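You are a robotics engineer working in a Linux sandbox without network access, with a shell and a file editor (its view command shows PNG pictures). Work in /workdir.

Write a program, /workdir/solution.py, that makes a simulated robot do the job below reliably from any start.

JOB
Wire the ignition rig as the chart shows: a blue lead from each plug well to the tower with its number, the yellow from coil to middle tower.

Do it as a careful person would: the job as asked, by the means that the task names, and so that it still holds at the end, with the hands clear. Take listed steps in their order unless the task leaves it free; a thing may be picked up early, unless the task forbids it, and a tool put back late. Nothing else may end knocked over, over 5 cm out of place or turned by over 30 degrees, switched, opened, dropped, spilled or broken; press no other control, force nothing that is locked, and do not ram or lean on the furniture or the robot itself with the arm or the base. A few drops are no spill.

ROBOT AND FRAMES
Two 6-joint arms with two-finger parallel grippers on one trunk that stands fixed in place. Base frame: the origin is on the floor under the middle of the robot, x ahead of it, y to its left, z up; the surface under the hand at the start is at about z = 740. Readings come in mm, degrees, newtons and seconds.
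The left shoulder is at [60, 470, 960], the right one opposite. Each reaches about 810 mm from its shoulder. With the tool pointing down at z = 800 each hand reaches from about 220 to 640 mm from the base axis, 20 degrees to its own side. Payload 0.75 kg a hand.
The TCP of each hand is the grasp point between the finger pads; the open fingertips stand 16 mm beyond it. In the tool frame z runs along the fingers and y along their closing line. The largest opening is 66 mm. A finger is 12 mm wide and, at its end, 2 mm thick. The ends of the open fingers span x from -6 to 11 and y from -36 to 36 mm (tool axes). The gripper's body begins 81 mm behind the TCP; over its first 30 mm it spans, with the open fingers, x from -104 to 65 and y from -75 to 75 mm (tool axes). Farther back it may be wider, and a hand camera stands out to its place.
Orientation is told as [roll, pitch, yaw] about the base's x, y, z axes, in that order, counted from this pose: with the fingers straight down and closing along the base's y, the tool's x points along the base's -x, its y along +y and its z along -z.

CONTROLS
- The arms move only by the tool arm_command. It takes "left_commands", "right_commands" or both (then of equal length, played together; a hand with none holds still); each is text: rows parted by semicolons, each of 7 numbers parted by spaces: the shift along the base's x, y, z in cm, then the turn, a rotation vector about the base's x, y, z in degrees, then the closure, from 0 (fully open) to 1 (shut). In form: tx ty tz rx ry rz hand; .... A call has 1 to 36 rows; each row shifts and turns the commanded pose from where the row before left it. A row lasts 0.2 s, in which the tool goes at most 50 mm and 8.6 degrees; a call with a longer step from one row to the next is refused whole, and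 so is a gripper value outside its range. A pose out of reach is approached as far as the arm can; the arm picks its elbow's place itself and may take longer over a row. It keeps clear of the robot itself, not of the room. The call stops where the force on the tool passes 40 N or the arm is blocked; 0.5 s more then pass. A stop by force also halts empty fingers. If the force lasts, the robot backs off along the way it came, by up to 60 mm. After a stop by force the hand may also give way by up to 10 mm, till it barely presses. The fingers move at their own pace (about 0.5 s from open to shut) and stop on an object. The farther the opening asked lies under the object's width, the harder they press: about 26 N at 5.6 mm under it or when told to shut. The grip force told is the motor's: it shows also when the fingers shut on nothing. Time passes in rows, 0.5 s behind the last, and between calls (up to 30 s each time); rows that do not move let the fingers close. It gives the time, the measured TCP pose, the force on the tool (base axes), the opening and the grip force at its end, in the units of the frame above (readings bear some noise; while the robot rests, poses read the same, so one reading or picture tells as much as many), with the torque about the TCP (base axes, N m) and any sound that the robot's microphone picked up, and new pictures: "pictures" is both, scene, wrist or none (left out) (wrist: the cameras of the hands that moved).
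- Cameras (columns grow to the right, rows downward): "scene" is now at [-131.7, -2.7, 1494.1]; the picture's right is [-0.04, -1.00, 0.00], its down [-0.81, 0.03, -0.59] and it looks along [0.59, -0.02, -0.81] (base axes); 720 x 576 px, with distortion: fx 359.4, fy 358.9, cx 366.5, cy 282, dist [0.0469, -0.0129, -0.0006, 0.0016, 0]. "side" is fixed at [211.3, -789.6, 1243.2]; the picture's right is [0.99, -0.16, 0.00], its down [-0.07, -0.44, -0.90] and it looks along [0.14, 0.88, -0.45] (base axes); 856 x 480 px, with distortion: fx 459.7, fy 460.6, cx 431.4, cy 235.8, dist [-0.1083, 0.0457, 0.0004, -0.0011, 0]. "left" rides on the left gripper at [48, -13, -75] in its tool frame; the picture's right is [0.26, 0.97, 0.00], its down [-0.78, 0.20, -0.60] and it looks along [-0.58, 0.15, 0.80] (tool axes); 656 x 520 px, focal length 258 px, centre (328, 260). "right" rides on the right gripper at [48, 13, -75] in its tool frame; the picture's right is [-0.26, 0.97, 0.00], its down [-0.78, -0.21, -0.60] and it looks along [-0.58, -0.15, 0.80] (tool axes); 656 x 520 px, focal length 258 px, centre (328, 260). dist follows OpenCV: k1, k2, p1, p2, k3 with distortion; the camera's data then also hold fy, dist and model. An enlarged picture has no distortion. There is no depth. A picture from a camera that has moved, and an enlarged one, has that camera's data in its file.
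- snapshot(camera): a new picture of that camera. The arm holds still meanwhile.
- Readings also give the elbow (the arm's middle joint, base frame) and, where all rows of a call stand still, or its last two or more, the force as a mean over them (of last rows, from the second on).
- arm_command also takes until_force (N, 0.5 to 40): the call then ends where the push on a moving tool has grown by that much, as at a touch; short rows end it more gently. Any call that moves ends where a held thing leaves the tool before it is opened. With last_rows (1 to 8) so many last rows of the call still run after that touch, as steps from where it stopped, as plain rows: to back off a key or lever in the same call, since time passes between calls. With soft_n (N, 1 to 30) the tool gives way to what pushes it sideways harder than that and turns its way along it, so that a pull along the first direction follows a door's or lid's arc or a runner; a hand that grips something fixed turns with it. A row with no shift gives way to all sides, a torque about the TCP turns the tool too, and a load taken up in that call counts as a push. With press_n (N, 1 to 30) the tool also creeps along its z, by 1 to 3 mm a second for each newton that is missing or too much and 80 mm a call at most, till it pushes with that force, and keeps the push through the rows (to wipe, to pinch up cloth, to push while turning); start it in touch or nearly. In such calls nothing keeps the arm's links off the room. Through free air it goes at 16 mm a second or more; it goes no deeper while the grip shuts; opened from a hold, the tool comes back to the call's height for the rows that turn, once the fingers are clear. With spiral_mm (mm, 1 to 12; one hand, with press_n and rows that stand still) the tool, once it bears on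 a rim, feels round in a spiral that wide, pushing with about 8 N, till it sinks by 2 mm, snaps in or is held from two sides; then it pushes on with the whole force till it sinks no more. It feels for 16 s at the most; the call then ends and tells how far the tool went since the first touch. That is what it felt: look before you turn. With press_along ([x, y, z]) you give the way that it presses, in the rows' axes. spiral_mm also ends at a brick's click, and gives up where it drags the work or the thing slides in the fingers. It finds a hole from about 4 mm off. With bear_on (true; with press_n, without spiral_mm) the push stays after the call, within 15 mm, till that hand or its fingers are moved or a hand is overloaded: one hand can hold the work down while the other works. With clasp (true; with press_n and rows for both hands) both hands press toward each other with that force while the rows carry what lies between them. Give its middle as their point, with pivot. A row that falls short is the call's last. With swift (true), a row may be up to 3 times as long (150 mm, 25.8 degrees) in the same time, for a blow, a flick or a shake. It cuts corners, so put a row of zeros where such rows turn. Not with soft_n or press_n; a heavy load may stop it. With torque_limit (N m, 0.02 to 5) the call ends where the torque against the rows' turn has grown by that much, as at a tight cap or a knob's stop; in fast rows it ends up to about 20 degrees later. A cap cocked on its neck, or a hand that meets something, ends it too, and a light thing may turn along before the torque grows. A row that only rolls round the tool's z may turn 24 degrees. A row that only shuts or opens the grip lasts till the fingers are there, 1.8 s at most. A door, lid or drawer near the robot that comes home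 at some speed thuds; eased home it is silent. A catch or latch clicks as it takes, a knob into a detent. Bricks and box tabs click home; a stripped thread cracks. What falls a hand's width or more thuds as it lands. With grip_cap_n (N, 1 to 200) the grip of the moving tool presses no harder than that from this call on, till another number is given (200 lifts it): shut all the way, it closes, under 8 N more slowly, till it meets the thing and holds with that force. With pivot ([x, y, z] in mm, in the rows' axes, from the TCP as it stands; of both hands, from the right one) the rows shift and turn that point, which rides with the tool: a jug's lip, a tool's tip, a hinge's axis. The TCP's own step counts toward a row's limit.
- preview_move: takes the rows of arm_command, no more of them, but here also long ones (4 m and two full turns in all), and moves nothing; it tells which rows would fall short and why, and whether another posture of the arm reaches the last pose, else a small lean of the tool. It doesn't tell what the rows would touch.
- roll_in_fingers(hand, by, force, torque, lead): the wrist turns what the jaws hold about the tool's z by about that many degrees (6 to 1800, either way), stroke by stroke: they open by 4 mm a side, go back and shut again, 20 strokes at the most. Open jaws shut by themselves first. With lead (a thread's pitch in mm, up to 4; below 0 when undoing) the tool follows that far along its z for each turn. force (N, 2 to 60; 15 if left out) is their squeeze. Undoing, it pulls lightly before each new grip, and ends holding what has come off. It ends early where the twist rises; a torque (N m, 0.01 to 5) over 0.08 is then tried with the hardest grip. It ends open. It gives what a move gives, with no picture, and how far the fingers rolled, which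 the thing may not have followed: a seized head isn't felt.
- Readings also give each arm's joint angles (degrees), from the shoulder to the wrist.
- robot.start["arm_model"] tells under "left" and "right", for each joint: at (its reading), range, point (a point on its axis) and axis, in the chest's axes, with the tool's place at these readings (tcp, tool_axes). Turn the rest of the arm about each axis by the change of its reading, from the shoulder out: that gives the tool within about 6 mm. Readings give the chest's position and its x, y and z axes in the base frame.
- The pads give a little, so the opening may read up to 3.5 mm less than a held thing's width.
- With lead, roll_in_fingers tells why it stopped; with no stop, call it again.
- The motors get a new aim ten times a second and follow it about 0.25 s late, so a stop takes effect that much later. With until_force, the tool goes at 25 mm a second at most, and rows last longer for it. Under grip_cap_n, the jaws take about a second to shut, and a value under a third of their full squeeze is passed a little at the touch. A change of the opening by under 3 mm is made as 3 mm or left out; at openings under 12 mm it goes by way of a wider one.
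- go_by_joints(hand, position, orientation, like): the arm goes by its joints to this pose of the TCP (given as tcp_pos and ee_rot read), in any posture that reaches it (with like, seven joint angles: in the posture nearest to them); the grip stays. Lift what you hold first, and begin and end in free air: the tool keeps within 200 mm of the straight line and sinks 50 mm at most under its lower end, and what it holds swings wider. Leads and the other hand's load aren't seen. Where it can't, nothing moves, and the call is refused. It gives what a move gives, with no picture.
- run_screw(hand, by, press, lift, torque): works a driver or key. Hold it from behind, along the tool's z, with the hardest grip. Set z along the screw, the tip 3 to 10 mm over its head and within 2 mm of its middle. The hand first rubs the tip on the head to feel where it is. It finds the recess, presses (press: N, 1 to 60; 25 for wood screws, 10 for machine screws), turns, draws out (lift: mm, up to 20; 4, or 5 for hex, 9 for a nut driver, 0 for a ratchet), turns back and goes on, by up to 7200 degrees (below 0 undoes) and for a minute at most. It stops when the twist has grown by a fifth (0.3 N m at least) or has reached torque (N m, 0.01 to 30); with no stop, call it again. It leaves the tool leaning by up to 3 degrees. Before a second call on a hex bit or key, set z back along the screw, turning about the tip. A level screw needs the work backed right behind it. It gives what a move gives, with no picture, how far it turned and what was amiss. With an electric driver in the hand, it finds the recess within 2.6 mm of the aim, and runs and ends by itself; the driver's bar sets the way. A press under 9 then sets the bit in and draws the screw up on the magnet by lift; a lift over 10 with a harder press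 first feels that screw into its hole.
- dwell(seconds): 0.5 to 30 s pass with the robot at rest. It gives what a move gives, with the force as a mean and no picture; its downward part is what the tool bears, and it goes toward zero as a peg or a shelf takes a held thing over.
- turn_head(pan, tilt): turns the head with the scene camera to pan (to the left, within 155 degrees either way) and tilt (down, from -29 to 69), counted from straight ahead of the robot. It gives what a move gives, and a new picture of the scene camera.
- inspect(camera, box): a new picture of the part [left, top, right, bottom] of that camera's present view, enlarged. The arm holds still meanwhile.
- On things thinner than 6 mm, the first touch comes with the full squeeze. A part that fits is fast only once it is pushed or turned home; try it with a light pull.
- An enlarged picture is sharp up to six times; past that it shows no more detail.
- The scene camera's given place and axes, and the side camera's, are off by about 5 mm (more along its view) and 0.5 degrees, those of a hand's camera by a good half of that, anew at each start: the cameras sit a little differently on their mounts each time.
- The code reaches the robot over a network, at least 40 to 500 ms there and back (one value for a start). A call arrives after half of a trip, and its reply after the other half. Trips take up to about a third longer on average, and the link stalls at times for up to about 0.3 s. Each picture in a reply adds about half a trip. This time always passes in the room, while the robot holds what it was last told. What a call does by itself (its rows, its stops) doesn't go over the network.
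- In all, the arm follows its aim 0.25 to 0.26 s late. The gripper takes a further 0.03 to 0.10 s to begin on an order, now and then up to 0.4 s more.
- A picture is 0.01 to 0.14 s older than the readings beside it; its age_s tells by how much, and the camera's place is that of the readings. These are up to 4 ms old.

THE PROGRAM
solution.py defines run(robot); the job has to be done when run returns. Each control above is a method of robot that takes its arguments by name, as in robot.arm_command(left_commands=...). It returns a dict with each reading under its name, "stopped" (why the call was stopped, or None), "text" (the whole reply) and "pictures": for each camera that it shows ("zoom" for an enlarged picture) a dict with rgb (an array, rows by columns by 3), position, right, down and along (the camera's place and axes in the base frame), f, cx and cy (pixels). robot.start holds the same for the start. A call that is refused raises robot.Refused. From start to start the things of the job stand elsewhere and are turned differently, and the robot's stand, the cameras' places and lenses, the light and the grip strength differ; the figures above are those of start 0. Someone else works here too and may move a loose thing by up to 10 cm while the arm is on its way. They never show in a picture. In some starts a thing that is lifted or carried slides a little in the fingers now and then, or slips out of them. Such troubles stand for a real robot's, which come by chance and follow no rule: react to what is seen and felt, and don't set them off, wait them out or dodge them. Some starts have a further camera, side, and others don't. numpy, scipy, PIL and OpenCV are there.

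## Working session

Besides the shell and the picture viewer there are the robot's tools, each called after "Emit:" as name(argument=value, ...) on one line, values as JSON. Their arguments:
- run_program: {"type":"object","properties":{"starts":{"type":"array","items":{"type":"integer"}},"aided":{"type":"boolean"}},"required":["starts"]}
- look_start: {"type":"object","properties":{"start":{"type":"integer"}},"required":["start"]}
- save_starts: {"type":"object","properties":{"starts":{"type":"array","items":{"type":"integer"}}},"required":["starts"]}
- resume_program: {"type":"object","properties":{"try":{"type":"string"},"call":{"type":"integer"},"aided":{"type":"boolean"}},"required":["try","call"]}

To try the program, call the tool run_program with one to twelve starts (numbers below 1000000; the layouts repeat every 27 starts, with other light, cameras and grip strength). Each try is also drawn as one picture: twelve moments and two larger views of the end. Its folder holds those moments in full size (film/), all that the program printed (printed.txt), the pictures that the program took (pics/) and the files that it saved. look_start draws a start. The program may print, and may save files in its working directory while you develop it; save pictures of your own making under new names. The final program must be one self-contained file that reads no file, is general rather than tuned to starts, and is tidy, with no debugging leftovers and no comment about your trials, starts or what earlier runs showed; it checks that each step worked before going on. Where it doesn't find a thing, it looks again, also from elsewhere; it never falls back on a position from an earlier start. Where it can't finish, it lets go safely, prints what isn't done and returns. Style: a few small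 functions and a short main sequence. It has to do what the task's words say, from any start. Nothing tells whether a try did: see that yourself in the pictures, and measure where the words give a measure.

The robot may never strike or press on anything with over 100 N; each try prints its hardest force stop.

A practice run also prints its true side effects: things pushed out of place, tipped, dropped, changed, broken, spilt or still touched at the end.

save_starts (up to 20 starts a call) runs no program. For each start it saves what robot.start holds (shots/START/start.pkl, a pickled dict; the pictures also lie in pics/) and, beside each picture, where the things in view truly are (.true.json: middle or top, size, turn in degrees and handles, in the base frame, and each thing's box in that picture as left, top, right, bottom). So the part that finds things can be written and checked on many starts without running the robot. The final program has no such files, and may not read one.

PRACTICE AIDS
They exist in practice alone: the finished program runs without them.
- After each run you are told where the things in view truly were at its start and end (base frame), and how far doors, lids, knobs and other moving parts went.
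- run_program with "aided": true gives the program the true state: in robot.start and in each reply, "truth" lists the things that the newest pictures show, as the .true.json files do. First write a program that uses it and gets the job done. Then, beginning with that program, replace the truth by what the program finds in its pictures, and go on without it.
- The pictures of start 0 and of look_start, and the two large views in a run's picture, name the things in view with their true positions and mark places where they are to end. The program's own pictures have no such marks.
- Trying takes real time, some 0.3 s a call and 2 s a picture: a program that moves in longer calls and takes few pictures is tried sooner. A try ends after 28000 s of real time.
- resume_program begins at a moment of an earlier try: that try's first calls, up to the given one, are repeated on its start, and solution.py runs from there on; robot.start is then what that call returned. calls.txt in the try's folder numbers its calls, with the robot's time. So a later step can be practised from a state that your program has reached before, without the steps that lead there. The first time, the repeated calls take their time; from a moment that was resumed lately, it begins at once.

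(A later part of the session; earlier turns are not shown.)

```bash
cd /workdir && cat my/t37.py my/mount.py my/build.sh my/l.sh my/dbg.py my/ed.py
```

```text
from mount import *
from multiprocessing import Pool
import time
def f(run):
    out=[]
    try: MM=mounts(run)
    except Exception as e: return out
    for n,v,m in MM:
        sc=lambda s,b: v.match(P-s[:,None],T,b).mean(1)
        t=time.process_time()
        R=[search(sc,np.zeros(3),[3.5]*3,np.geomspace(c,1,14)) for c in (6,4,3,2,1.5)]
        t=time.process_time()-t
        best=max(R,key=lambda r:r[1])
        far=lambda s,b: sc(s,b)-(np.linalg.norm(s-best[0],axis=1)<4)
        second=max(search(far,np.zeros(3),[3.5]*3,np.geomspace(c,1,14))[1] for c in (4,2))
        out.append((n,m,best[0],best[1],second,sum(np.linalg.norm(r[0]-best[0])<2 for r in R),t))
    return out
with Pool(4) as p: R=sum(p.map(f,sorted(glob.glob('runs/02[3478]_*')+glob.glob('runs/03[0237]_*')+glob.glob('runs/04[36]_*'))),[])
print(len(R),'time',np.mean([r[6] for r in R]),'hits',np.bincount([r[5] for r in R]),'margin',np.percentile([100*(r[3]-r[4]) for r in R],[0,2,10,50]))
for r in R:
    if np.linalg.norm(r[1]-r[2])>1.2 or r[3]-r[4]<.03 or r[5]<4: print(r[0],r[1],r[2],'%.2f %.2f'%r[3:5],r[5])
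import sys,glob,json,pickle;sys.path.insert(0,'/workdir/my')
from d import *;from sol import *
def mounts(run):
    st=pickle.load(open(run+'/rec.pkl','rb'))['st'];out=[]
    Z_=[f for f in sorted(glob.glob(run+'/pics/0[0-5]?_zoom.json')) if json.load(open(f))['position'][2]<1300][:2]
    M=[np.array(l[l.index('[')+1:l.index(']')].split(),float) for l in open(run+'/log.txt') if l.startswith('mount')]
    for f,s,m in zip(Z_,('left','right'),M):
        j=json.load(open(f));j['rgb']=cv2.imread(f[:-4]+'png')[:,:,::-1]
        out.append((run[5:]+s[0],View(j,st[s]['eye'],st[s]['axes']),m))
    return out
P,T=straight_edges(np.vstack([FINGER_EDGES, FINGER_EDGES * [1, -1, 1]]), 1.5)
if __name__=='__main__':
    ims=[]
    for n,v,m in [mounts('runs/046_start2721')[0],mounts('runs/046_start2711')[0]]:
        sc=lambda s,b: v.match(P-s[:,None],T,b).mean(1)
        R=[search(sc,np.zeros(3),[2.5]*3,np.geomspace(c,1,14),200) for c in (6,6,4,3,2,1.5)]
        print(n,m,v.eye,[(r[0],round(float(r[1]),3)) for r in R])
        ims.append(draw(v,P-m,P-max(R,key=lambda r:r[1])[0],s=1.4)[150:])
    mont(ims,2)
#!/bin/bash
cd /workdir; cat src/*.py > my/sol.py; if [ -n "$1" ]; then cat my/sol.py "$@" > solution.py; else cp my/sol.py solution.py; fi
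#!/bin/bash
for r in "$@"; do echo "== $r"; grep -v '^   \.\|^  pu\|^view\|^offsets\|^mount' $r/log.txt | sed 's/  */ /g'; done


import pickle, time
np.set_printoptions(precision=1, suppress=True, linewidth=200)
_N = [0]
def dump(tag, view, **kw):
    _N[0] += 1
    vs = view if isinstance(view, list) else [view]
    pickle.dump(dict(views=[dict(png=cv2.imencode('.png', v.rgb.astype(np.uint8))[1], f=v.f, centre=v.centre, eye=v.eye, axes=v.axes) for v in vs], **kw), open('%03d_%s.pkl' % (_N[0], tag), 'wb'))
    return _N[0]
_LOG = open('log.txt', 'w')
_LAST = {}
_CALLS = [0]
def log(*a):
    print(*[('%.2f' % v if isinstance(v, (float, np.floating)) else v) for v in a], file=_LOG, flush=True)
def trace(aims, reply):
    _LAST.update(reply)
    extra = {k: v for k, v in reply.items() if v and ('sound' in k or k == 'stopped' or 'heard' in k or 'reach' in k) or 'leant' in k}
    if extra and extra != {'heard': 'snap'}: log('EVENT %.1f' % reply['clock'], str(extra)[:160])
    for A in aims:
        log('   . %.1f' % reply['clock'], A.side[0], A.pose[0], 'lag', A.aim - A.joints, 'F', A.force, 'gap', A.gap, extra or '')
def true_boots(A, truth):
    E = [np.array(e) for l in truth if 'lead' in l['name'] for e in l.get('corners', [])]
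    out = []
    for t in truth:
        if 'boot' in t['name'] and E:
            c = np.array(t['centre']); e = min(E, key=lambda e: np.linalg.norm(e - c)); ax = unit(c - e) @ A.turned
            kind = 'black' if 'plug' in t['name'] else 'gray'
            out.append(Boot(kind, (c - A.origin) @ A.turned + ax * ((9 if kind == 'black' else 14.5) - GRIP), ax))
    return out
_ARMS = {}
_JOB = []
_REC = open('rec.pkl', 'wb')
_trace0 = trace
def trace(aims, reply):
    _trace0(aims, reply)
    for A in aims: _ARMS[A.side] = A
    st = {s: {k: (v.__dict__ if isinstance(v, Boot) else v) for k, v in A.__dict__.items() if k not in ('robot', 'camera')} | dict(eye=A.camera.eye, axes=A.camera.axes) for s, A in _ARMS.items()}
    if _JOB and hasattr(_JOB[-1], 'head'):
        J = _JOB[-1]; st['job'] = dict(plugged=set(J.plugged), couples=J.couples[-8:], rests={a.side: r for a, r in J.rests.items()}, head=(J.head.origin, J.head.turned, J.head.view.eye, J.head.view.axes, J.head.view.f, J.head.view.centre, J.head.view.rgb.shape))
    pickle.dump(dict(reply={k: v for k, v in reply.items() if k not in ('pictures', 'text', 'truth')}, st=st, moved=[A.side for A in aims]), _REC); _REC.flush()
def revive(robot, st):
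    arms = []
    for side in ('left', 'right'):
        A = Arm.__new__(Arm); A.__dict__.update(st[side]); A.robot = robot
        for k, v in st[side].items():
            if isinstance(v, dict) and 'kind' in v: setattr(A, k, Boot(v['kind'], v['place'], v['axis'], v['quality']))
        A.camera = View(dict(rgb=np.zeros((520, 656, 3)), f=258, cx=328, cy=260, right=X, down=Y, along=Z), A.eye, A.axes); arms.append(A); _ARMS[side] = A
    return arms
def peek(A, tag):
    if 'truth' not in A.robot.start: return
    r = A.robot.snapshot(camera='scene')
    T = r['truth']; T = T['things'] if isinstance(T, dict) else T
    E = [(np.array(e) - A.origin) @ A.turned for l in T if 'coil lead' in l['name'] for e in l.get('corners', [])]
    log('peek', tag, A.pose[0], 'ends', *E)
def revive_job(robot, st):
    J = Job.__new__(Job); J.robot = robot; J.left, J.right = J.arms = tuple(revive(robot, st)); j = st['job']; _JOB.append(J)
    J.misses = []; J.patience = 2; J.snapped = set(j['plugged']); J.clearings = []; J.plugged, J.couples, J.rests = j['plugged'], j['couples'], {a: j['rests'][a.side] for a in J.arms if a.side in j['rests']}
    H = J.head = Head.__new__(Head); H.robot = robot; H.origin, H.turned, eye, axes, f, c, shape = j['head']
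    H.view = View(dict(rgb=np.zeros(shape), f=f, cx=c[0] + .5, cy=c[1] + .5, right=X, down=Y, along=Z), eye, axes)
    return J
def sub(f,*pairs):
    f='/workdir/src/'+f if '/' not in f else f
    s=open(f).read()
    for a,b in zip(pairs[::2],pairs[1::2]):
        assert s.count(a)==1,(f,a,s.count(a))
        s=s.replace(a,b)
    open(f,'w').write(s)
def cut(f,a,b,new):
    f='/workdir/src/'+f
    s=open(f).read();i=s.index(a);j=s.index(b,i) if b else len(s)
    open(f,'w').write(s[:i]+new+s[j:])
```

```bash
cd /workdir && cat src/40_boot.py src/50_survey.py
```

```text
# ---------------------------------------------------------------- boots

GRIP = 20.0  # the fingers take a boot this far behind its shoulder


class Boot:
    """A boot on a cable of that colour: place is the point of its axis where it is gripped, axis points to its tip."""

    def __init__(self, kind, place, axis, quality=0.0, colour=None):
        self.kind, self.colour, self.quality = kind, colour, quality
        self.place, self.axis = np.array(place, float), unit(axis)
        self.radius, self.reach = SHAPES[kind][:, 1].max(), GRIP + SHAPES[kind][-1, 0]
        self.tip, self.rear = self.place + self.reach * self.axis, self.place + (GRIP + SHAPES[kind][0, 0]) * self.axis
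        self.solid = SHAPES[kind], self.place + GRIP * self.axis, self.axis

    def moved(self, shift, axes):
        return Boot(self.kind, shift + axes @ self.place, axes @ self.axis, self.quality)

    def tilt(self):
        return np.degrees(np.arcsin(self.axis[2]))

    def surroundings(self, margin):
        return np.array([self.tip, self.rear])[:, None] + margin * np.vstack([np.eye(3), -np.eye(3)])

    def overlaps(self, other):
        gaps = np.linspace(self.rear, self.tip, 10)[:, None] - np.linspace(other.rear, other.tip, 20)[3:-3]
        return (np.linalg.norm(gaps, axis=-1).min(1) < 13).sum() > 3

    def fitted(self, view, spread, coarse, shown=None, squash=1.0):
        """The boot as the view shows it, sought within the spread (along, across, up, pitch, yaw)."""
        across = unit(np.cross(Z, self.axis))
        frame = np.array([self.axis, across, np.cross(self.axis, across)])
        points, tangents = outline([self.solid], view.eye, 1.5)
        points = points - (1 - squash) * np.outer((points - self.place) @ across, across)
        if shown:
            points, tangents = points[shown(points)], tangents[shown(points)]

        def score(changes, blur):
            turns, places = turn(-changes[:, 3:] @ frame[1:]), self.place + changes[:, None, :3] @ frame
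            return view.match((points - self.place) @ turns + places, tangents @ turns, blur).mean(1)

        best, quality = search(score, np.zeros(5), spread, np.geomspace(coarse, 1, 18), 200)
        return Boot(self.kind, self.place + best[:3] @ frame, turn(best[3:] @ frame[1:]) @ self.axis, quality)


def seated(name):
    """The boot that belongs in a socket, pushed home."""
    colour = "yellow" if name in ("coil", "tower middle") else "blue"
    return Boot("black" if "well" in name else "gray", SOCKETS[name] - GRIP * X, X, colour=colour)


def looks_plugged(view, name):
    """Whether the view shows the boot in the socket rather than the mouth that it would hide."""
    solid, shifts = seated(name).solid, grid((-1.5, 0, 1.5), (-1, -0.5, 0, 0.5, 1), [0])[:, None]
    points, tangents = outline([solid], view.eye, 1.5)
    boot = view.match(points + shifts, tangents, 1.5)[:, points[:, 0] < -0.5]
    points, tangents = outline([socket_solid(name)], view.eye, 0.8)
    mouth = view.match(points + shifts, tangents, 1.5)[:, hidden(points, view.eye, [solid])]
    return boot.mean(1).max() > mouth.mean(1).max() - 0.05


# ---------------------------------------------------------------- finding the leads

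BENCH = np.stack(np.meshgrid(np.arange(-330, 70, 2.0), np.arange(-310, 560, 2.0), [6.0], indexing="ij"), -1)[:, :, 0]
LENGTHS = {"blue": 450.0, "yellow": 288.0}
EDGE = -220.0  # to the right of this, a boot tips over the bench's edge


def colours(view, shown):
    """For each place of the bench, how far (0 to 1) it looks blue, yellow, black and gray, judged against the wood."""
    logs = view.sample(np.log(cv2.GaussianBlur(view.rgb, (0, 0), 0.8) + 12), BENCH)
    shown = shown & (view.sample(np.ones_like(view.rgb[..., 0]), BENCH) > 0.99)
    wood = logs[shown & (BENCH[..., 0] < -20)]
    wood = wood[wood[:, 0] > wood[:, 2] + 0.1]
    wood = np.median(wood, 0) if len(wood) else np.log([210, 180, 140])
    (r, g, b), glare = cv2.split(logs), np.log(252.5 + 12)
    warmth = max(wood[0] - wood[2], 0.35 if wood[0] > glare else 0.25)

    def ramp(values, low, high):
        return np.float32(np.clip((values - low) / (high - low), 0, 1) * shown)

    blue, warm, bright = ramp(b - r, 0.25, 0.55), (r - b) / warmth, b - wood[2]
    return {"blue": blue, "yellow": ramp(2 * g - b - r - wood @ (-1, 2, -1), 0.2, 0.45),
            "black": (ramp(warm, 0.9, 0.55) - blue) * ramp(bright, -0.35, -0.6),
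            "gray": (ramp(warm, 0.7, 0.4) - blue) * ramp(bright, -0.7, -0.45) * ramp(r - glare, 0, -0.02)}


def on_bench(chart, points):
    """Reads a chart of the bench at the points."""
    where = ((points[..., 1::-1] - BENCH[0, 0, 1::-1]) / 2).astype(np.float32)
    return cv2.remap(chart, where, None, cv2.INTER_LINEAR)


def likeness(charts, cable, kind, yaw):
    """For each place of the bench, how much it looks like a boot of that heading with its cable behind it."""
    offsets = 2 * grid(range(-26, 27), range(-26, 27), [0]).reshape(53, 53, 3)
    along, across = offsets @ heading(yaw) - GRIP, np.abs(offsets @ heading(yaw + 90))
    body = np.uint8(across < np.interp(along, *SHAPES[kind].T, left=0, right=0) * (kind == "black" or along < 0))
    around = cv2.dilate(body, np.ones((7, 7))) - cv2.dilate(body, np.ones((3, 3)))
    behind = (-64 < along) & (along < -45) & (across < 2)
    body, around, behind = (cv2.filter2D(chart, -1, np.float32(patch / patch.sum()))
                            for chart, patch in ((charts[kind], body), (charts[kind], around), (cable, behind)))
    return (body - around) * behind


def apparent(point, eye):
    """Where on the bench a point above it seems to lie."""
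    return eye + (point - eye) * (eye[2] - BENCH[0, 0, 2]) / (eye[2] - point[2])


def find_boots(view, charts, plugged):
    cable = cv2.morphologyEx(np.maximum(charts["blue"], charts["yellow"]), cv2.MORPH_TOPHAT, np.ones((11, 11)))
    cable = cv2.dilate(cable, np.ones((3, 3)))
    choices = list(itertools.product(("black", "gray"), range(0, 360, 8)))
    scores = np.array([likeness(charts, cable, *choice) for choice in choices])
    scores *= (BENCH[..., 0] < -8) & (BENCH[..., 1] > EDGE - 16)
    for name in plugged:
        scores *= np.linalg.norm(BENCH - apparent(seated(name).place, view.eye), axis=-1) > 20
    found, view = [], view.vivid()
    while scores.max() > 0.3 and len(found) < 16:
        choice, i, j = np.unravel_index(scores.argmax(), scores.shape)
        kind, yaw = choices[choice]
        place = BENCH[i, j] + 3 * unit(view.eye - BENCH[i, j])
        boot = Boot(kind, place, heading(yaw)).fitted(view, [2, 1.5, 0.3, 2, 4], 2)
        boot.edge = boot.quality  # DEBUG
        boot.quality += scores.max() * (boot.quality > 0.09)
        behind = (boot.rear - np.arange(2, 16)[:, None] * boot.axis)[None]
        boot.colour = max(LENGTHS, key=lambda colour: on_bench(charts[colour], behind).mean())
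        found.append(boot)
        alike = np.array([heading(other) @ boot.axis > 0 for _, other in choices])
        scores[alike] *= np.linalg.norm(BENCH - BENCH[i, j], axis=-1) > 15
    return found


def follow_cable(chart, boot, eye):
    """Smooth courses of a cable's length from the boot along the charted colour, and what speaks against each."""
    count = int(LENGTHS[boot.colour] / 12)
    step = (LENGTHS[boot.colour] - boot.rear[2] ** 2 / 450) / count
    bends = np.array([-30, -20, -12, -6, 0, 6, 12, 20, 30])
    courses, yaws, costs = boot.rear[None, None], yaw_of(-boot.axis)[None], np.zeros(1)
    for aloft in np.interp(np.arange(count) * step, [30, 200], [1, 0]):
        parents = np.repeat(np.arange(len(yaws)), len(bends))
        yaws, costs = (yaws[:, None] + bends).ravel(), (costs[:, None] + (bends / 30) ** 2).ravel()
        points = courses[parents, -1:] + heading(yaws)[:, None] * step * np.array([[1 / 3], [2 / 3], [1]])
        costs = costs + 1 - on_bench(chart, points + aloft * (apparent(boot.rear, eye) - boot.rear)).mean(1)
        order = np.argsort(costs)
        cells = np.round(points[order, -1, :2] / 3) @ (1, 1e3) + np.round(yaws[order] / 12) * 1e6
        keep = order[np.sort(np.unique(cells, return_index=True)[1])[:1500]]
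        courses, yaws, costs = np.hstack([courses[parents[keep]], points[keep, -1:]]), yaws[keep], costs[keep]
    return courses, costs


def crossing(course, other):
    """The points of a course just before and after it crosses the other, or None if it doesn't."""
    shifts = (course[:, None] - other) * (1, 1, 0)
    nearest = np.linalg.norm(shifts, axis=-1).argmin(1)
    shifts = shifts[np.arange(len(course)), nearest]
    gaps, sides = np.linalg.norm(shifts, axis=1), np.cross(shifts, np.gradient(other, axis=0)[nearest])[:, 2]
    apart = [0, *np.flatnonzero(gaps > 14), len(course) - 1]
    for a, b in itertools.pairwise(apart):
        if gaps[a:b + 1].min() < 5 and (sides[a] * sides[b] < 0 or gaps[[a, b]].min() < 7):
            return course[[a, b]] * (1, 1, 0) + 7 * Z
    return None


def sheen(view, ends):
    """How bright blue cable stays on its way between two points. One that lies over it cuts it with a dark flank."""
    r, _, b = cv2.split(cv2.GaussianBlur(view.rgb, (0, 0), 0.8))
    spots = view.pixels(ends[:, None] + grid(range(-4, 5), range(-3, 4), [0])).astype(np.float32)
    for level in range(252, 0, -4):
        _, parts = cv2.connectedComponents(np.uint8((b > level) & (b > 1.3 * r)))
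        if np.intersect1d(*cv2.remap(np.float32(parts), spots, None, cv2.INTER_NEAREST)).any():
            return level
    return 0


def boot_beyond(end, way, kind, colour):
    """The boot at the end of a cable that runs that way. Past the bench's right edge it hangs down."""
    yaw = yaw_of(way)
    x, y, _ = end - (GRIP + SHAPES[kind][0, 0]) * heading(yaw)
    over = max(0, EDGE - y)
    return Boot(kind, (x, y, 8 - over ** 2 / 160), heading(yaw, -0.4 * over), colour=colour)


def loop_gap(places, plugged):
    """How far places of the bench lie outside the loops of the leads that have both ends in these sockets."""
    gap = np.inf
    for a, b in (map(seated, names) for names in ORDER if plugged.issuperset(names)):
        radius = abs(a.rear[1] - b.rear[1]) / 2
        shift = places - (a.rear + b.rear - (LENGTHS[a.colour] - np.pi * radius) * X) / 2
        gap = np.minimum(gap, np.hypot(np.minimum(shift[..., 0], 0), shift[..., 1]) - radius)
    return gap


def under_loop(boot, plugged):
    """Whether fingers at the boot would catch one of those loops."""
    return loop_gap(boot.place, plugged) < 18


class Survey:
    """What lies on the bench, as the views show it."""

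    def __init__(self, eye, plugged):
        self.eye, self.plugged, self.charts, self.boots = eye, plugged, {}, []

    def add(self, view, shown):
        charts = colours(view, shown)
        self.charts = {name: np.maximum(chart, self.charts.get(name, 0)) for name, chart in charts.items()}
        found, self.boots = self.boots + find_boots(view, charts, self.plugged), []
        for boot in sorted(found, key=lambda boot: -boot.quality):
            if boot.quality > 0.62 and not any(boot.overlaps(other) for other in self.boots):
                self.boots.append(boot)
        for boot in self.ends("yellow", "gray") if self.surplus("yellow", "gray") > 0 else ():
            twins = [Boot(boot.kind, boot.place, boot.axis, colour=colour) for colour in LENGTHS]
            boot.colour = min(twins, key=lambda twin: self.courses(twin)[1].min() / LENGTHS[twin.colour]).colour
        self.__dict__.setdefault('views', []).append((view, shown))  # DEBUG

    def ends(self, colour, kind):
        return [boot for boot in self.boots if (boot.colour, boot.kind) == (colour, kind)]

    def surplus(self, colour, kind):
        """How many more such boots have been found than there must be loose."""
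        loose = [seated(name) for name in SOCKETS if name not in self.plugged]
        return len(self.ends(colour, kind)) - sum((boot.colour, boot.kind) == (colour, kind) for boot in loose)

    def lacks(self, colour):
        return min(self.surplus(colour, "black"), self.surplus(colour, "gray")) < 0

    def courses(self, boot):
        anything = np.max(list(self.charts.values()), 0)
        return follow_cable(np.maximum(self.charts[boot.colour], 0.5 * anything), boot, self.eye)

    def link(self, boot, others):
        """For each of the other boots: what speaks against its being on this one's cable, and that cable's course."""
        courses, costs = self.courses(boot)
        ways = unit(courses[:, -1] - courses[:, -2])
        doubts = [costs + np.linalg.norm((courses[:, -1] - other.rear)[:, :2], axis=1) / 5 + 4 * (1 - ways @ other.axis)
                  for other in others]
        return [(doubt.min(), courses[doubt.argmin()]) for doubt in doubts]

    def course(self, boot, other):
        """Points along the cable between two boots, about 3 mm apart."""
        rough = self.link(boot, [other])[0][1]
        return np.vstack([np.linspace(a, b, 4, endpoint=False) for a, b in itertools.pairwise(rough)])

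    def covers(self, boots, course):
        """Whether the yellow lead, which ends in these boots, lies on top of a blue cable's course."""
        blue, yellow = (on_bench(self.charts[colour], course[None])[0] for colour in ("blue", "yellow"))
        at_boot = np.any([inside(course, boot.solid) for boot in boots], 0)
        return ((yellow > 0.7) | (at_boot & (blue < 0.3))).any()

    def far_end(self, boot):
        """The boot that must lie at the other end of this one's cable."""
        courses, costs = self.courses(boot)
        course = courses[costs.argmin()]
        kind = "black" if (boot.colour, boot.kind) == ("blue", "gray") else "gray"
        return boot_beyond(course[-1], course[-1] - course[-4], kind, boot.colour)

    def overhanging(self, colour):
        """The boot, if any, at the end of a cable that runs over the bench's right edge."""
        _, parts, sizes, _ = cv2.connectedComponentsWithStats(np.uint8(self.charts[colour] > 0.5))
        cable = BENCH[(parts > 0) & (sizes[parts, cv2.CC_STAT_AREA] > 80) & (BENCH[..., 1] < EDGE + 15)]
        if len(cable) < 12:
            return []
        end = cable[cable[:, 1] < cable[:, 1].min() + 3].mean(0)
        return [boot_beyond(end, end - cable.mean(0), "gray", colour)]

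    def roomiest(self, places, yaw, merits, ample=16):
        """Of the places, the one that best adds free bench for a boot and the fingers to its merit."""
        free = 2 * cv2.distanceTransform(np.uint8(sum(self.charts.values()) < 0.6), cv2.DIST_L2, 5)
        spots = places[:, None] + np.array([-22, -7, 7, 20, 33])[:, None] * heading(yaw)
        return places[np.argmax(np.minimum((on_bench(free, spots) - [-4, 6, 6, 0, -4]).min(1), ample) + merits)]

    def spot(self, x, y, yaw):
        """A free place for a boot near (x, y) and away from the loops, with its heading."""
        shifts = grid(range(-36, 37, 2), range(-4, 5, 4), [0])
        places = shifts + (x, y, 0)
        merits = np.minimum(loop_gap(places, self.plugged), 40) - 0.05 * np.linalg.norm(shifts, axis=1)
        return self.roomiest(places, yaw, merits, 22), yaw
```

```bash
cd /workdir && cat src/60_handle.py
```

```text
# ---------------------------------------------------------------- taking, laying and plugging a boot

HIGH = 175.0  # the hands travel at this height
HANG = 380.0  # held at this height, the yellow lead hangs free
LOWERING = [(-100, 10, 340, 90), (-90, 40, 260, 90), (-85, 80, 180, 90)]  # lays its free end out to the right
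TILTS = (20, 12, 28)  # of the fingers toward the tip of a boot that is to be plugged
ANY_TILTS = (*TILTS, 0, 40, -12, -24)  # for a boot that is only to be moved
LEANS = range(-35, 36, 5)
RIG_BOXES = [((0, 90, 0), (200, 390, 132)), ((0, -37, 0), (200, 37, 117)), ((18, -60, 0), (200, 60, 139)),
             ((0, -132, 0), (200, -108, 76)), ((20, -150, 0), (200, -90, 94)), ((0, -190, -9), (200, 400, 2))]
FINGER = np.array([(-1, 1, 16), (9, 1, 16), (-5, 19, -10), (12, 19, -10), (-11, 42, -45), (16, 42, -45)])
PALM = np.vstack([grid((-20, 0, 20), (-75, 75), (-81, -111)), grid((-104, -75, -45, 70), (-30, 0, 30), [-81])])


def hand_points(opening):
    finger = FINGER + opening / 2 * Y
    return np.vstack([finger, finger * (1, -1, 1), PALM])


def clearance(pose, plugged):
    """How far the half open hand stays from the rig and the boots in it."""
    boxes = np.array(RIG_BOXES + [(SOCKETS[name] - (55, 10, 200), SOCKETS[name] + 10) for name in plugged], float)
    points = (pose[0] + hand_points(28) @ pose[1].T)[:, None]
    return np.maximum(boxes[:, 0] - points, points - boxes[:, 1]).max(2).min()


def straddle(boot, axes, opening, above):
    """The pose at which the fingers are on both sides of a lying boot, their lowest corner that far above the bench."""
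    lowest = ((hand_points(opening) - (3, 0, 16)) @ axes[2]).min()
    depth = min((boot.radius - above + lowest) / -axes[2, 2], 8)
    return boot.place - axes @ (3, 0, 16 - depth), axes


def grasp_axes(arm, boot, plugged, tilts=TILTS):
    """The most upright way of holding the hand at the boot that is in reach and clear of the rig and the robot."""
    options = []
    for tilt, lean in itertools.product(tilts, LEANS):
        pose = straddle(boot, attitude(yaw_of(boot.axis), tilt + boot.tilt(), lean), 20, 0)
        gap = clearance(pose, plugged)
        if gap > 3:
            options.append((abs(lean) * (1 + abs(tilt) / 25) + abs(tilt - 20) / 2 + 3 * max(0, 10 - gap), pose))
    for margin, (_, (tcp, axes)) in itertools.product((8, 3), sorted(options, key=lambda option: option[0])):
        far = (arm.turned @ tcp + arm.origin)[0] + (PALM @ axes[0]).min() > 200
        in_reach = arm.reaches((tcp, axes)) and arm.reaches((tcp + 45 * Z, axes))
        if in_reach and (far or arm.allows((tcp - margin * (X + Z), axes))):
            return axes
    return None


def overhead(arm, pose, height=HIGH):
    """The pose raised to that height; as far as the reach asks, it leans less and is drawn toward the shoulder."""
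    tcp, axes = np.r_[pose[0][:2], height], pose[1]
    inward = unit((arm.pivots[1] - arm.origin) @ arm.turned - tcp) * (1, 1, 0)
    upright = np.degrees(np.cross(axes[:, 1], unit(axes[:, 1] * (1, 1, 0))))
    choices = sorted(grid(range(0, 120, 15), (0, 0.5, 1)), key=lambda choice: choice @ (1, 40))
    poses = [(tcp + drawn * inward, turn(share * upright) @ axes) for drawn, share in choices]
    return next(filter(arm.reaches, poses), poses[0])


def rise(*arms):
    move({arm: (arm.pose[0] + 15 * Z - 30 * arm.pose[1][:, 2], arm.pose[1]) for arm in arms}, 15)
    move({arm: overhead(arm, arm.pose, max(HIGH, arm.pose[0][2])) for arm in arms})


def let_go(*arms):
    for arm in arms:
        arm.opening, arm.held = 27.0, None
    drive({arm: arm.aim for arm in arms})
    rise(*arms)
    park(*arms)


def look_closely(arm, boot):
    """The boot as the hand's camera sees it, on the bench or propped up, and whether a blue cable lies on it."""
    plain = arm.look(boot.surroundings(30))
    view = plain.vivid()
    propped = [(Boot(boot.kind, boot.place + up * (Z - 0.6 * X), heading(yaw_of(boot.axis), pitch)), 2)
               for up, pitch in grid((8, 20), (-22, 0, 22))]
    for guesses, least in (([(boot, 1), (boot, 2), (boot, 2.5)], 0.22), (propped, 0.31)):
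        fits = [guess.fitted(view, wide * np.array([3, 3, 2, 3, 4]), 5 * wide) for guess, wide in guesses]
        seen = max((fit.fitted(view, [2, 1, 2, 4, 2], 2) for fit in fits), key=lambda fit: fit.quality)
        log('take', dump('take', plain, b=seen.__dict__, b0=boot.__dict__), arm.side, seen.kind, seen.place, 'off', seen.place - boot.place, 'yaw %.0f pitch %.0f' % (yaw_of(seen.axis), seen.tilt()), 'q', seen.quality, arm.pose[1][:, 2].round(2).tolist())  # DEBUG
        if seen.quality > least:
            r, _, b = cv2.split(plain.sample(plain.rgb, np.linspace(seen.place, seen.tip + 5 * seen.axis)[None]))
            return seen, (b > 1.5 * r + 12).any()
    raise Failed("a boot doesn't lie where it seemed to")


def descend(arm, boot, axes):
    """Lowers the fingers over a lying boot. Gives how far they have stopped short."""
    tcp = straddle(boot, axes, arm.opening, 1.5)[0]
    travel({arm: (tcp + 26 * Z, axes)})
    arm.glide((tcp, axes), -Z, 14 * Z)
    log('short', arm.pose[0] - tcp)  # DEBUG
    return arm.pose[0][2] - tcp[2]


def reach_around(arm, boot, plugged, tilts):
    """Sets the fingers on both sides of a lying boot, after a close look at it. Gives what that look has shown."""
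    axes, arm.opening = grasp_axes(arm, boot, plugged, tilts), 2 * boot.radius + 10
    if axes is None:
        raise Failed("a boot lies out of reach")
    hover = straddle(boot, axes, arm.opening, 0)[0] + 42 * np.cross(boot.axis, axes[:, 1]), axes
    travel({arm: overhead(arm, hover)}, 45)
    travel({arm: (hover[0] + 20 * Z, axes)})
    travel({arm: hover})
    seen, laden = look_closely(arm, boot)
    axes = grasp_axes(arm, seen, plugged, tilts)
    if axes is None:
        raise Failed("a boot lies out of reach")
    if descend(arm, seen, axes) > 9:
        arm.opening = 2 * seen.radius + 2  # closer fingers wedge a neighbouring boot aside
        descend(arm, seen, axes)
    return seen, laden, axes


def take(arm, boot, plugged, tilts=TILTS):
    """Grips a boot where it lies. A cable on its tip, which would ride along, is first pushed off with the fingers."""
    seen, laden, axes = reach_around(arm, boot, plugged, tilts)
    way = heading(yaw_of(seen.axis))
    beyond = arm.pose[0] + (seen.reach + 5) * way + 2 * Z, axes
    log('laden', laden, arm.reaches(beyond), arm.joints_for(beyond))  # DEBUG
    if laden and not under_loop(seen, plugged) and arm.reaches(beyond) and clearance(beyond, plugged) > 3:
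        arm.glide(beyond, way, 14 * Z)
        travel({arm: (beyond[0] - 15 * way + 40 * Z, axes)}, 15)
        seen, _, axes = reach_around(arm, boot, plugged, tilts)
    arm.grip(2 * seen.radius + 1)
    arm.glide(straddle(seen, axes, 16, 1), -Z, 14 * Z)
    tcp, axes = arm.pose
    arm.grip(0)
    log('held', (seen.place - tcp) @ axes, arm.gap)  # DEBUG
    if not 7 < arm.gap < 2 * seen.radius - 2:
        raise Failed("the fingers have missed a boot")
    arm.held = Boot(seen.kind, (seen.place - tcp) @ axes * (1, 0, 1), seen.axis @ axes * (1, 0, 1))
    if arm.held.place[2] > 17.5:
        raise Failed("the fingers hold a boot by its top only")


def draw_back(arm):
    """Draws the taken boot out from under whatever lies on its tip."""
    tcp, axes = arm.pose
    travel({arm: (tcp - 22 * axes @ arm.held.axis + 7 * Z, axes)}, 10)


def lift(arms, height=130.0):
    """Lifts the boots that the hands have taken, with their cable slack."""
    poses = {arm: (arm.pose[0] - 12 * arm.pose[1] @ arm.held.axis + 45 * Z, arm.pose[1]) for arm in arms}
    travel(poses, 15)
    travel({arm: overhead(arm, pose, height) for arm, pose in poses.items()}, 20)


def guide(arm, waypoints):
    """Carries the held boot through the (x, y, z, yaw)."""
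    for *place, yaw in waypoints:
        travel({arm: overhead(arm, arm.holding(np.array(place), yaw), place[2])}, 20)


def draw_out(arm):
    """Pulls the yellow lead out from under the others and up till it hangs free, turns it round, and lowers it before
    the middle tower so that its free end comes to lie at the bench's right edge."""
    boot = arm.held.moved(*arm.pose)
    x, y, yaw = min(boot.place[0], -70), boot.place[1], yaw_of(boot.axis)
    up = [(x, -215, 70, -90), (x - 20, -225, HANG, -90)] if yaw < -40 else [(x, y, 130, yaw), (-130, y, HANG, yaw)]
    across = [(-130, -120, HANG, 0)] if yaw < 0 else []
    guide(arm, up + across + LOWERING + [(-80, 70, 120, 90), (-77, 20, 110, 45)])


def draw_in(arm):
    """Lifts the yellow lead's free end steeply back onto the bench; dragged, its boot would catch on the edge."""
    guide(arm, [(-75, -15, 150, 0), (-100, -130, 280, 0), (-120, -120, HANG, 0)] + LOWERING)


def lying(arm, place, yaw, plugged):
    """The pose that holds the boot just above that place of the bench."""
    boot = Boot(arm.held.kind, place + (arm.held.radius + 4) * Z, heading(yaw))
    for tilts in ([arm.held.tilt()], TILTS):
        axes = grasp_axes(arm, boot, plugged, tilts)
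        if axes is not None:
            return boot.place - axes @ arm.held.place, axes
    return arm.holding(boot.place + 15 * Z, yaw)


def lay(places, plugged):
    """Lays the held boots down, each at its (place, yaw) or where the way there is barred, and lets go."""
    poses = {arm: lying(arm, *place, plugged) for arm, place in places.items()}
    if not move({arm: overhead(arm, pose, 130) for arm, pose in poses.items()}, 20):
        boots = {arm: arm.held.moved(*arm.pose) for arm in places if arm.holds()}
        poses = {arm: lying(arm, np.minimum(boot.place, (-85, 430, 0)), yaw_of(boot.axis), plugged)
                 for arm, boot in boots.items()}
    for height in (25, 8, 0):
        if not poses or not move({arm: (tcp + height * Z, axes) for arm, (tcp, axes) in poses.items()}, 20):
            break
    let_go(*places)


def sight(arm, name):
    """Looks between the fingers: notes how the boot sits in them, and gives the place of the socket if it is seen."""
    mouth = SOCKETS[name]
    view = arm.look(np.vstack([*arm.held.moved(*arm.pose).surroundings(14), mouth - 25 * Z]))
    view.edges(1)
    near, squash = view.within(arm.pose), min(1, (arm.gap + 2.5) / (2 * arm.held.radius))
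    guesses = [Boot(arm.held.kind, arm.held.place, heading(180, tilt)) for tilt in (-15, -3, 9, 21, 33)] + [arm.held]
    fits = [guess.fitted(near, [4, 0.5, 2.5, 4, 1], 6, arm.shows, squash) for guess in guesses]
    held = max(fits, key=lambda fit: fit.quality).fitted(near, [1.5, 0.5, 1.5, 3, 1], 2, arm.shows, squash)
    tcp, axes = arm.pose
    points, tangents = outline([socket_solid(name)], view.eye, 0.8, [held.moved(tcp, axes).solid])
    shown = arm.shows((points - tcp) @ axes)

    def score(shifts, blur):
        return (view.match(points + shifts[:, None], tangents, blur) * shown).sum(1) / (shown.sum() + 1)

    shift, quality = search(score, np.zeros(3), [0.8, 2.5, 2.5], np.geomspace(6, 1, 12), 200)
    log('sight', dump('sight', view, h=held.__dict__, pose=arm.pose, pts=points[shown] + shift, gap=arm.gap, name=name, h0=arm.held.__dict__), name, 'held', held.place, 'tilt %.0f' % np.degrees(np.arcsin(held.axis[2])), 'dtip', held.tip - arm.held.tip, held.quality, 'socket', shift, quality, 'gap', arm.gap)  # DEBUG
    arm.held = held
    return mouth + shift if quality > 0.07 else None


def facing(arm, tip):
    """The pose that points the held boot into the rig with its tip at that place, as upright as the reach allows."""
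    home = tip * (0, 1, 1) - (GRIP - 15) * X
    leans = -arm.sign * np.arange(0, 41, 4)
    lean = next((lean for lean in leans if arm.reaches(arm.holding(home, 0, lean))), leans[-1])
    axes = arm.holding(tip, 0, lean)[1]
    return tip - axes @ arm.held.tip, axes


def line_up(arm, name):
    """Brings the held boot in line with the socket, just short of it. Gives the socket's place."""
    for limit in (1.8, 1.8, 3, 5):
        tcp, axes = facing(arm, SOCKETS[name])
        travel({arm: (tcp - 42 * X, axes)}, 20)
        travel({arm: (tcp - 27 * X, axes)})
        arm.glide((tcp - 10 * X, axes), X, arm.held.tip)
        arm.grip(0)
        mouth = sight(arm, name)
        if not arm.holds() or arm.held.quality < 0.2 or not (-9 < arm.held.place[0] < 14 and 7 < arm.held.tilt() < 38):
            raise Failed("a boot sits badly in the fingers")
        boot = arm.held.moved(*arm.pose)
        facing_it = mouth is not None and np.linalg.norm((boot.tip - mouth)[1:]) < 7
        if facing_it and boot.axis[0] > np.cos(np.radians(limit)):
            return mouth
    raise Failed(f"a boot won't line up with {name}")


def enter(arm, mouth):
    """Sets the tip of the held boot into the mouth. Gives how the joints lag on that way when they bear nothing."""
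    tip, axes = arm.held.tip, arm.pose[1]
    arm.glide((mouth - 2 * X - axes @ tip, axes), X, tip)
    lag = arm.lag
    arm.glide((mouth + 5 * X - axes @ tip, axes), X, tip)
    return lag


def push_home(arm, mouth, lag):
    """Pushes the entered boot along the socket, harder where it sticks, till it snaps in, and then once more."""
    force, axes = 8, arm.pose[1]
    while force < 33:
        before = arm.held.moved(*arm.pose)
        place = before.place + (mouth - before.place) * (0, 0.5, 0.5)
        moving = arm.press((place - axes @ arm.held.place, axes), lag, force)
        tip = arm.held.moved(*arm.pose).tip
        log('  push', force, tip - mouth, (arm.held.moved(*arm.pose).place - mouth)[1:], turn_of(arm.pose[1] @ axes.T), arm.force)  # DEBUG
        if "snap" in arm.heard:
            arm.press((arm.pose[0] + X, axes), lag, min(force, 17))
            log('SNAP', force, tip - mouth, arm.held.moved(*arm.pose).tip - mouth)  # DEBUG
            return True
        astray = np.linalg.norm((tip - mouth)[1:]) > 6 or tip[0] - mouth[0] > arm.held.reach - GRIP + 5
        if not moving or astray or (force > 10 and tip[0] - mouth[0] < 3.5):
            break
        force += 3 * (tip[0] - before.tip[0] < 0.8)
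    log('NOSNAP', force, tip - mouth)  # DEBUG
    return False


def withdraw(arm, mouth, lag):
    """Pulls the held boot straight out of the socket's mouth."""
    axes = arm.pose[1]
    lag = lag - 2 * arm.friction()
    force = 0
    for _ in range(20):
        before = arm.held.moved(*arm.pose)
        if not arm.press((before.place - 2 * X - axes @ arm.held.place, axes), lag, -force):
            break
        tip = arm.held.moved(*arm.pose).tip
        log('  pull', force, tip - mouth)  # DEBUG
        if tip[0] < mouth[0] + 1:
            drive({arm: arm.joints + lag})
            break
        force = min(force + 4 * (before.tip[0] - tip[0] < 1.5), 28)


def plug(arm, name):
    """Plugs the held boot into the socket and lets go of it."""
    travel({arm: overhead(arm, facing(arm, SOCKETS[name] - 42 * X), SOCKETS[name][2] + 70)}, 20)
    for offset in (0 * Z, 0 * Z, 1.4 * Z, -1.4 * Z, 1.4 * Y, -1.4 * Y):
        mouth = line_up(arm, name)
        lag = enter(arm, mouth + offset)
        if push_home(arm, mouth + offset, lag):
            drive({arm: arm.joints + lag - arm.friction()})
            arm.slack = np.zeros(6)
            let_go(arm)
            return
        withdraw(arm, mouth, lag)
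    travel({arm: facing(arm, SOCKETS[name] - 42 * X)}, 20)
    raise Failed(f"a boot won't go into {name}")
```

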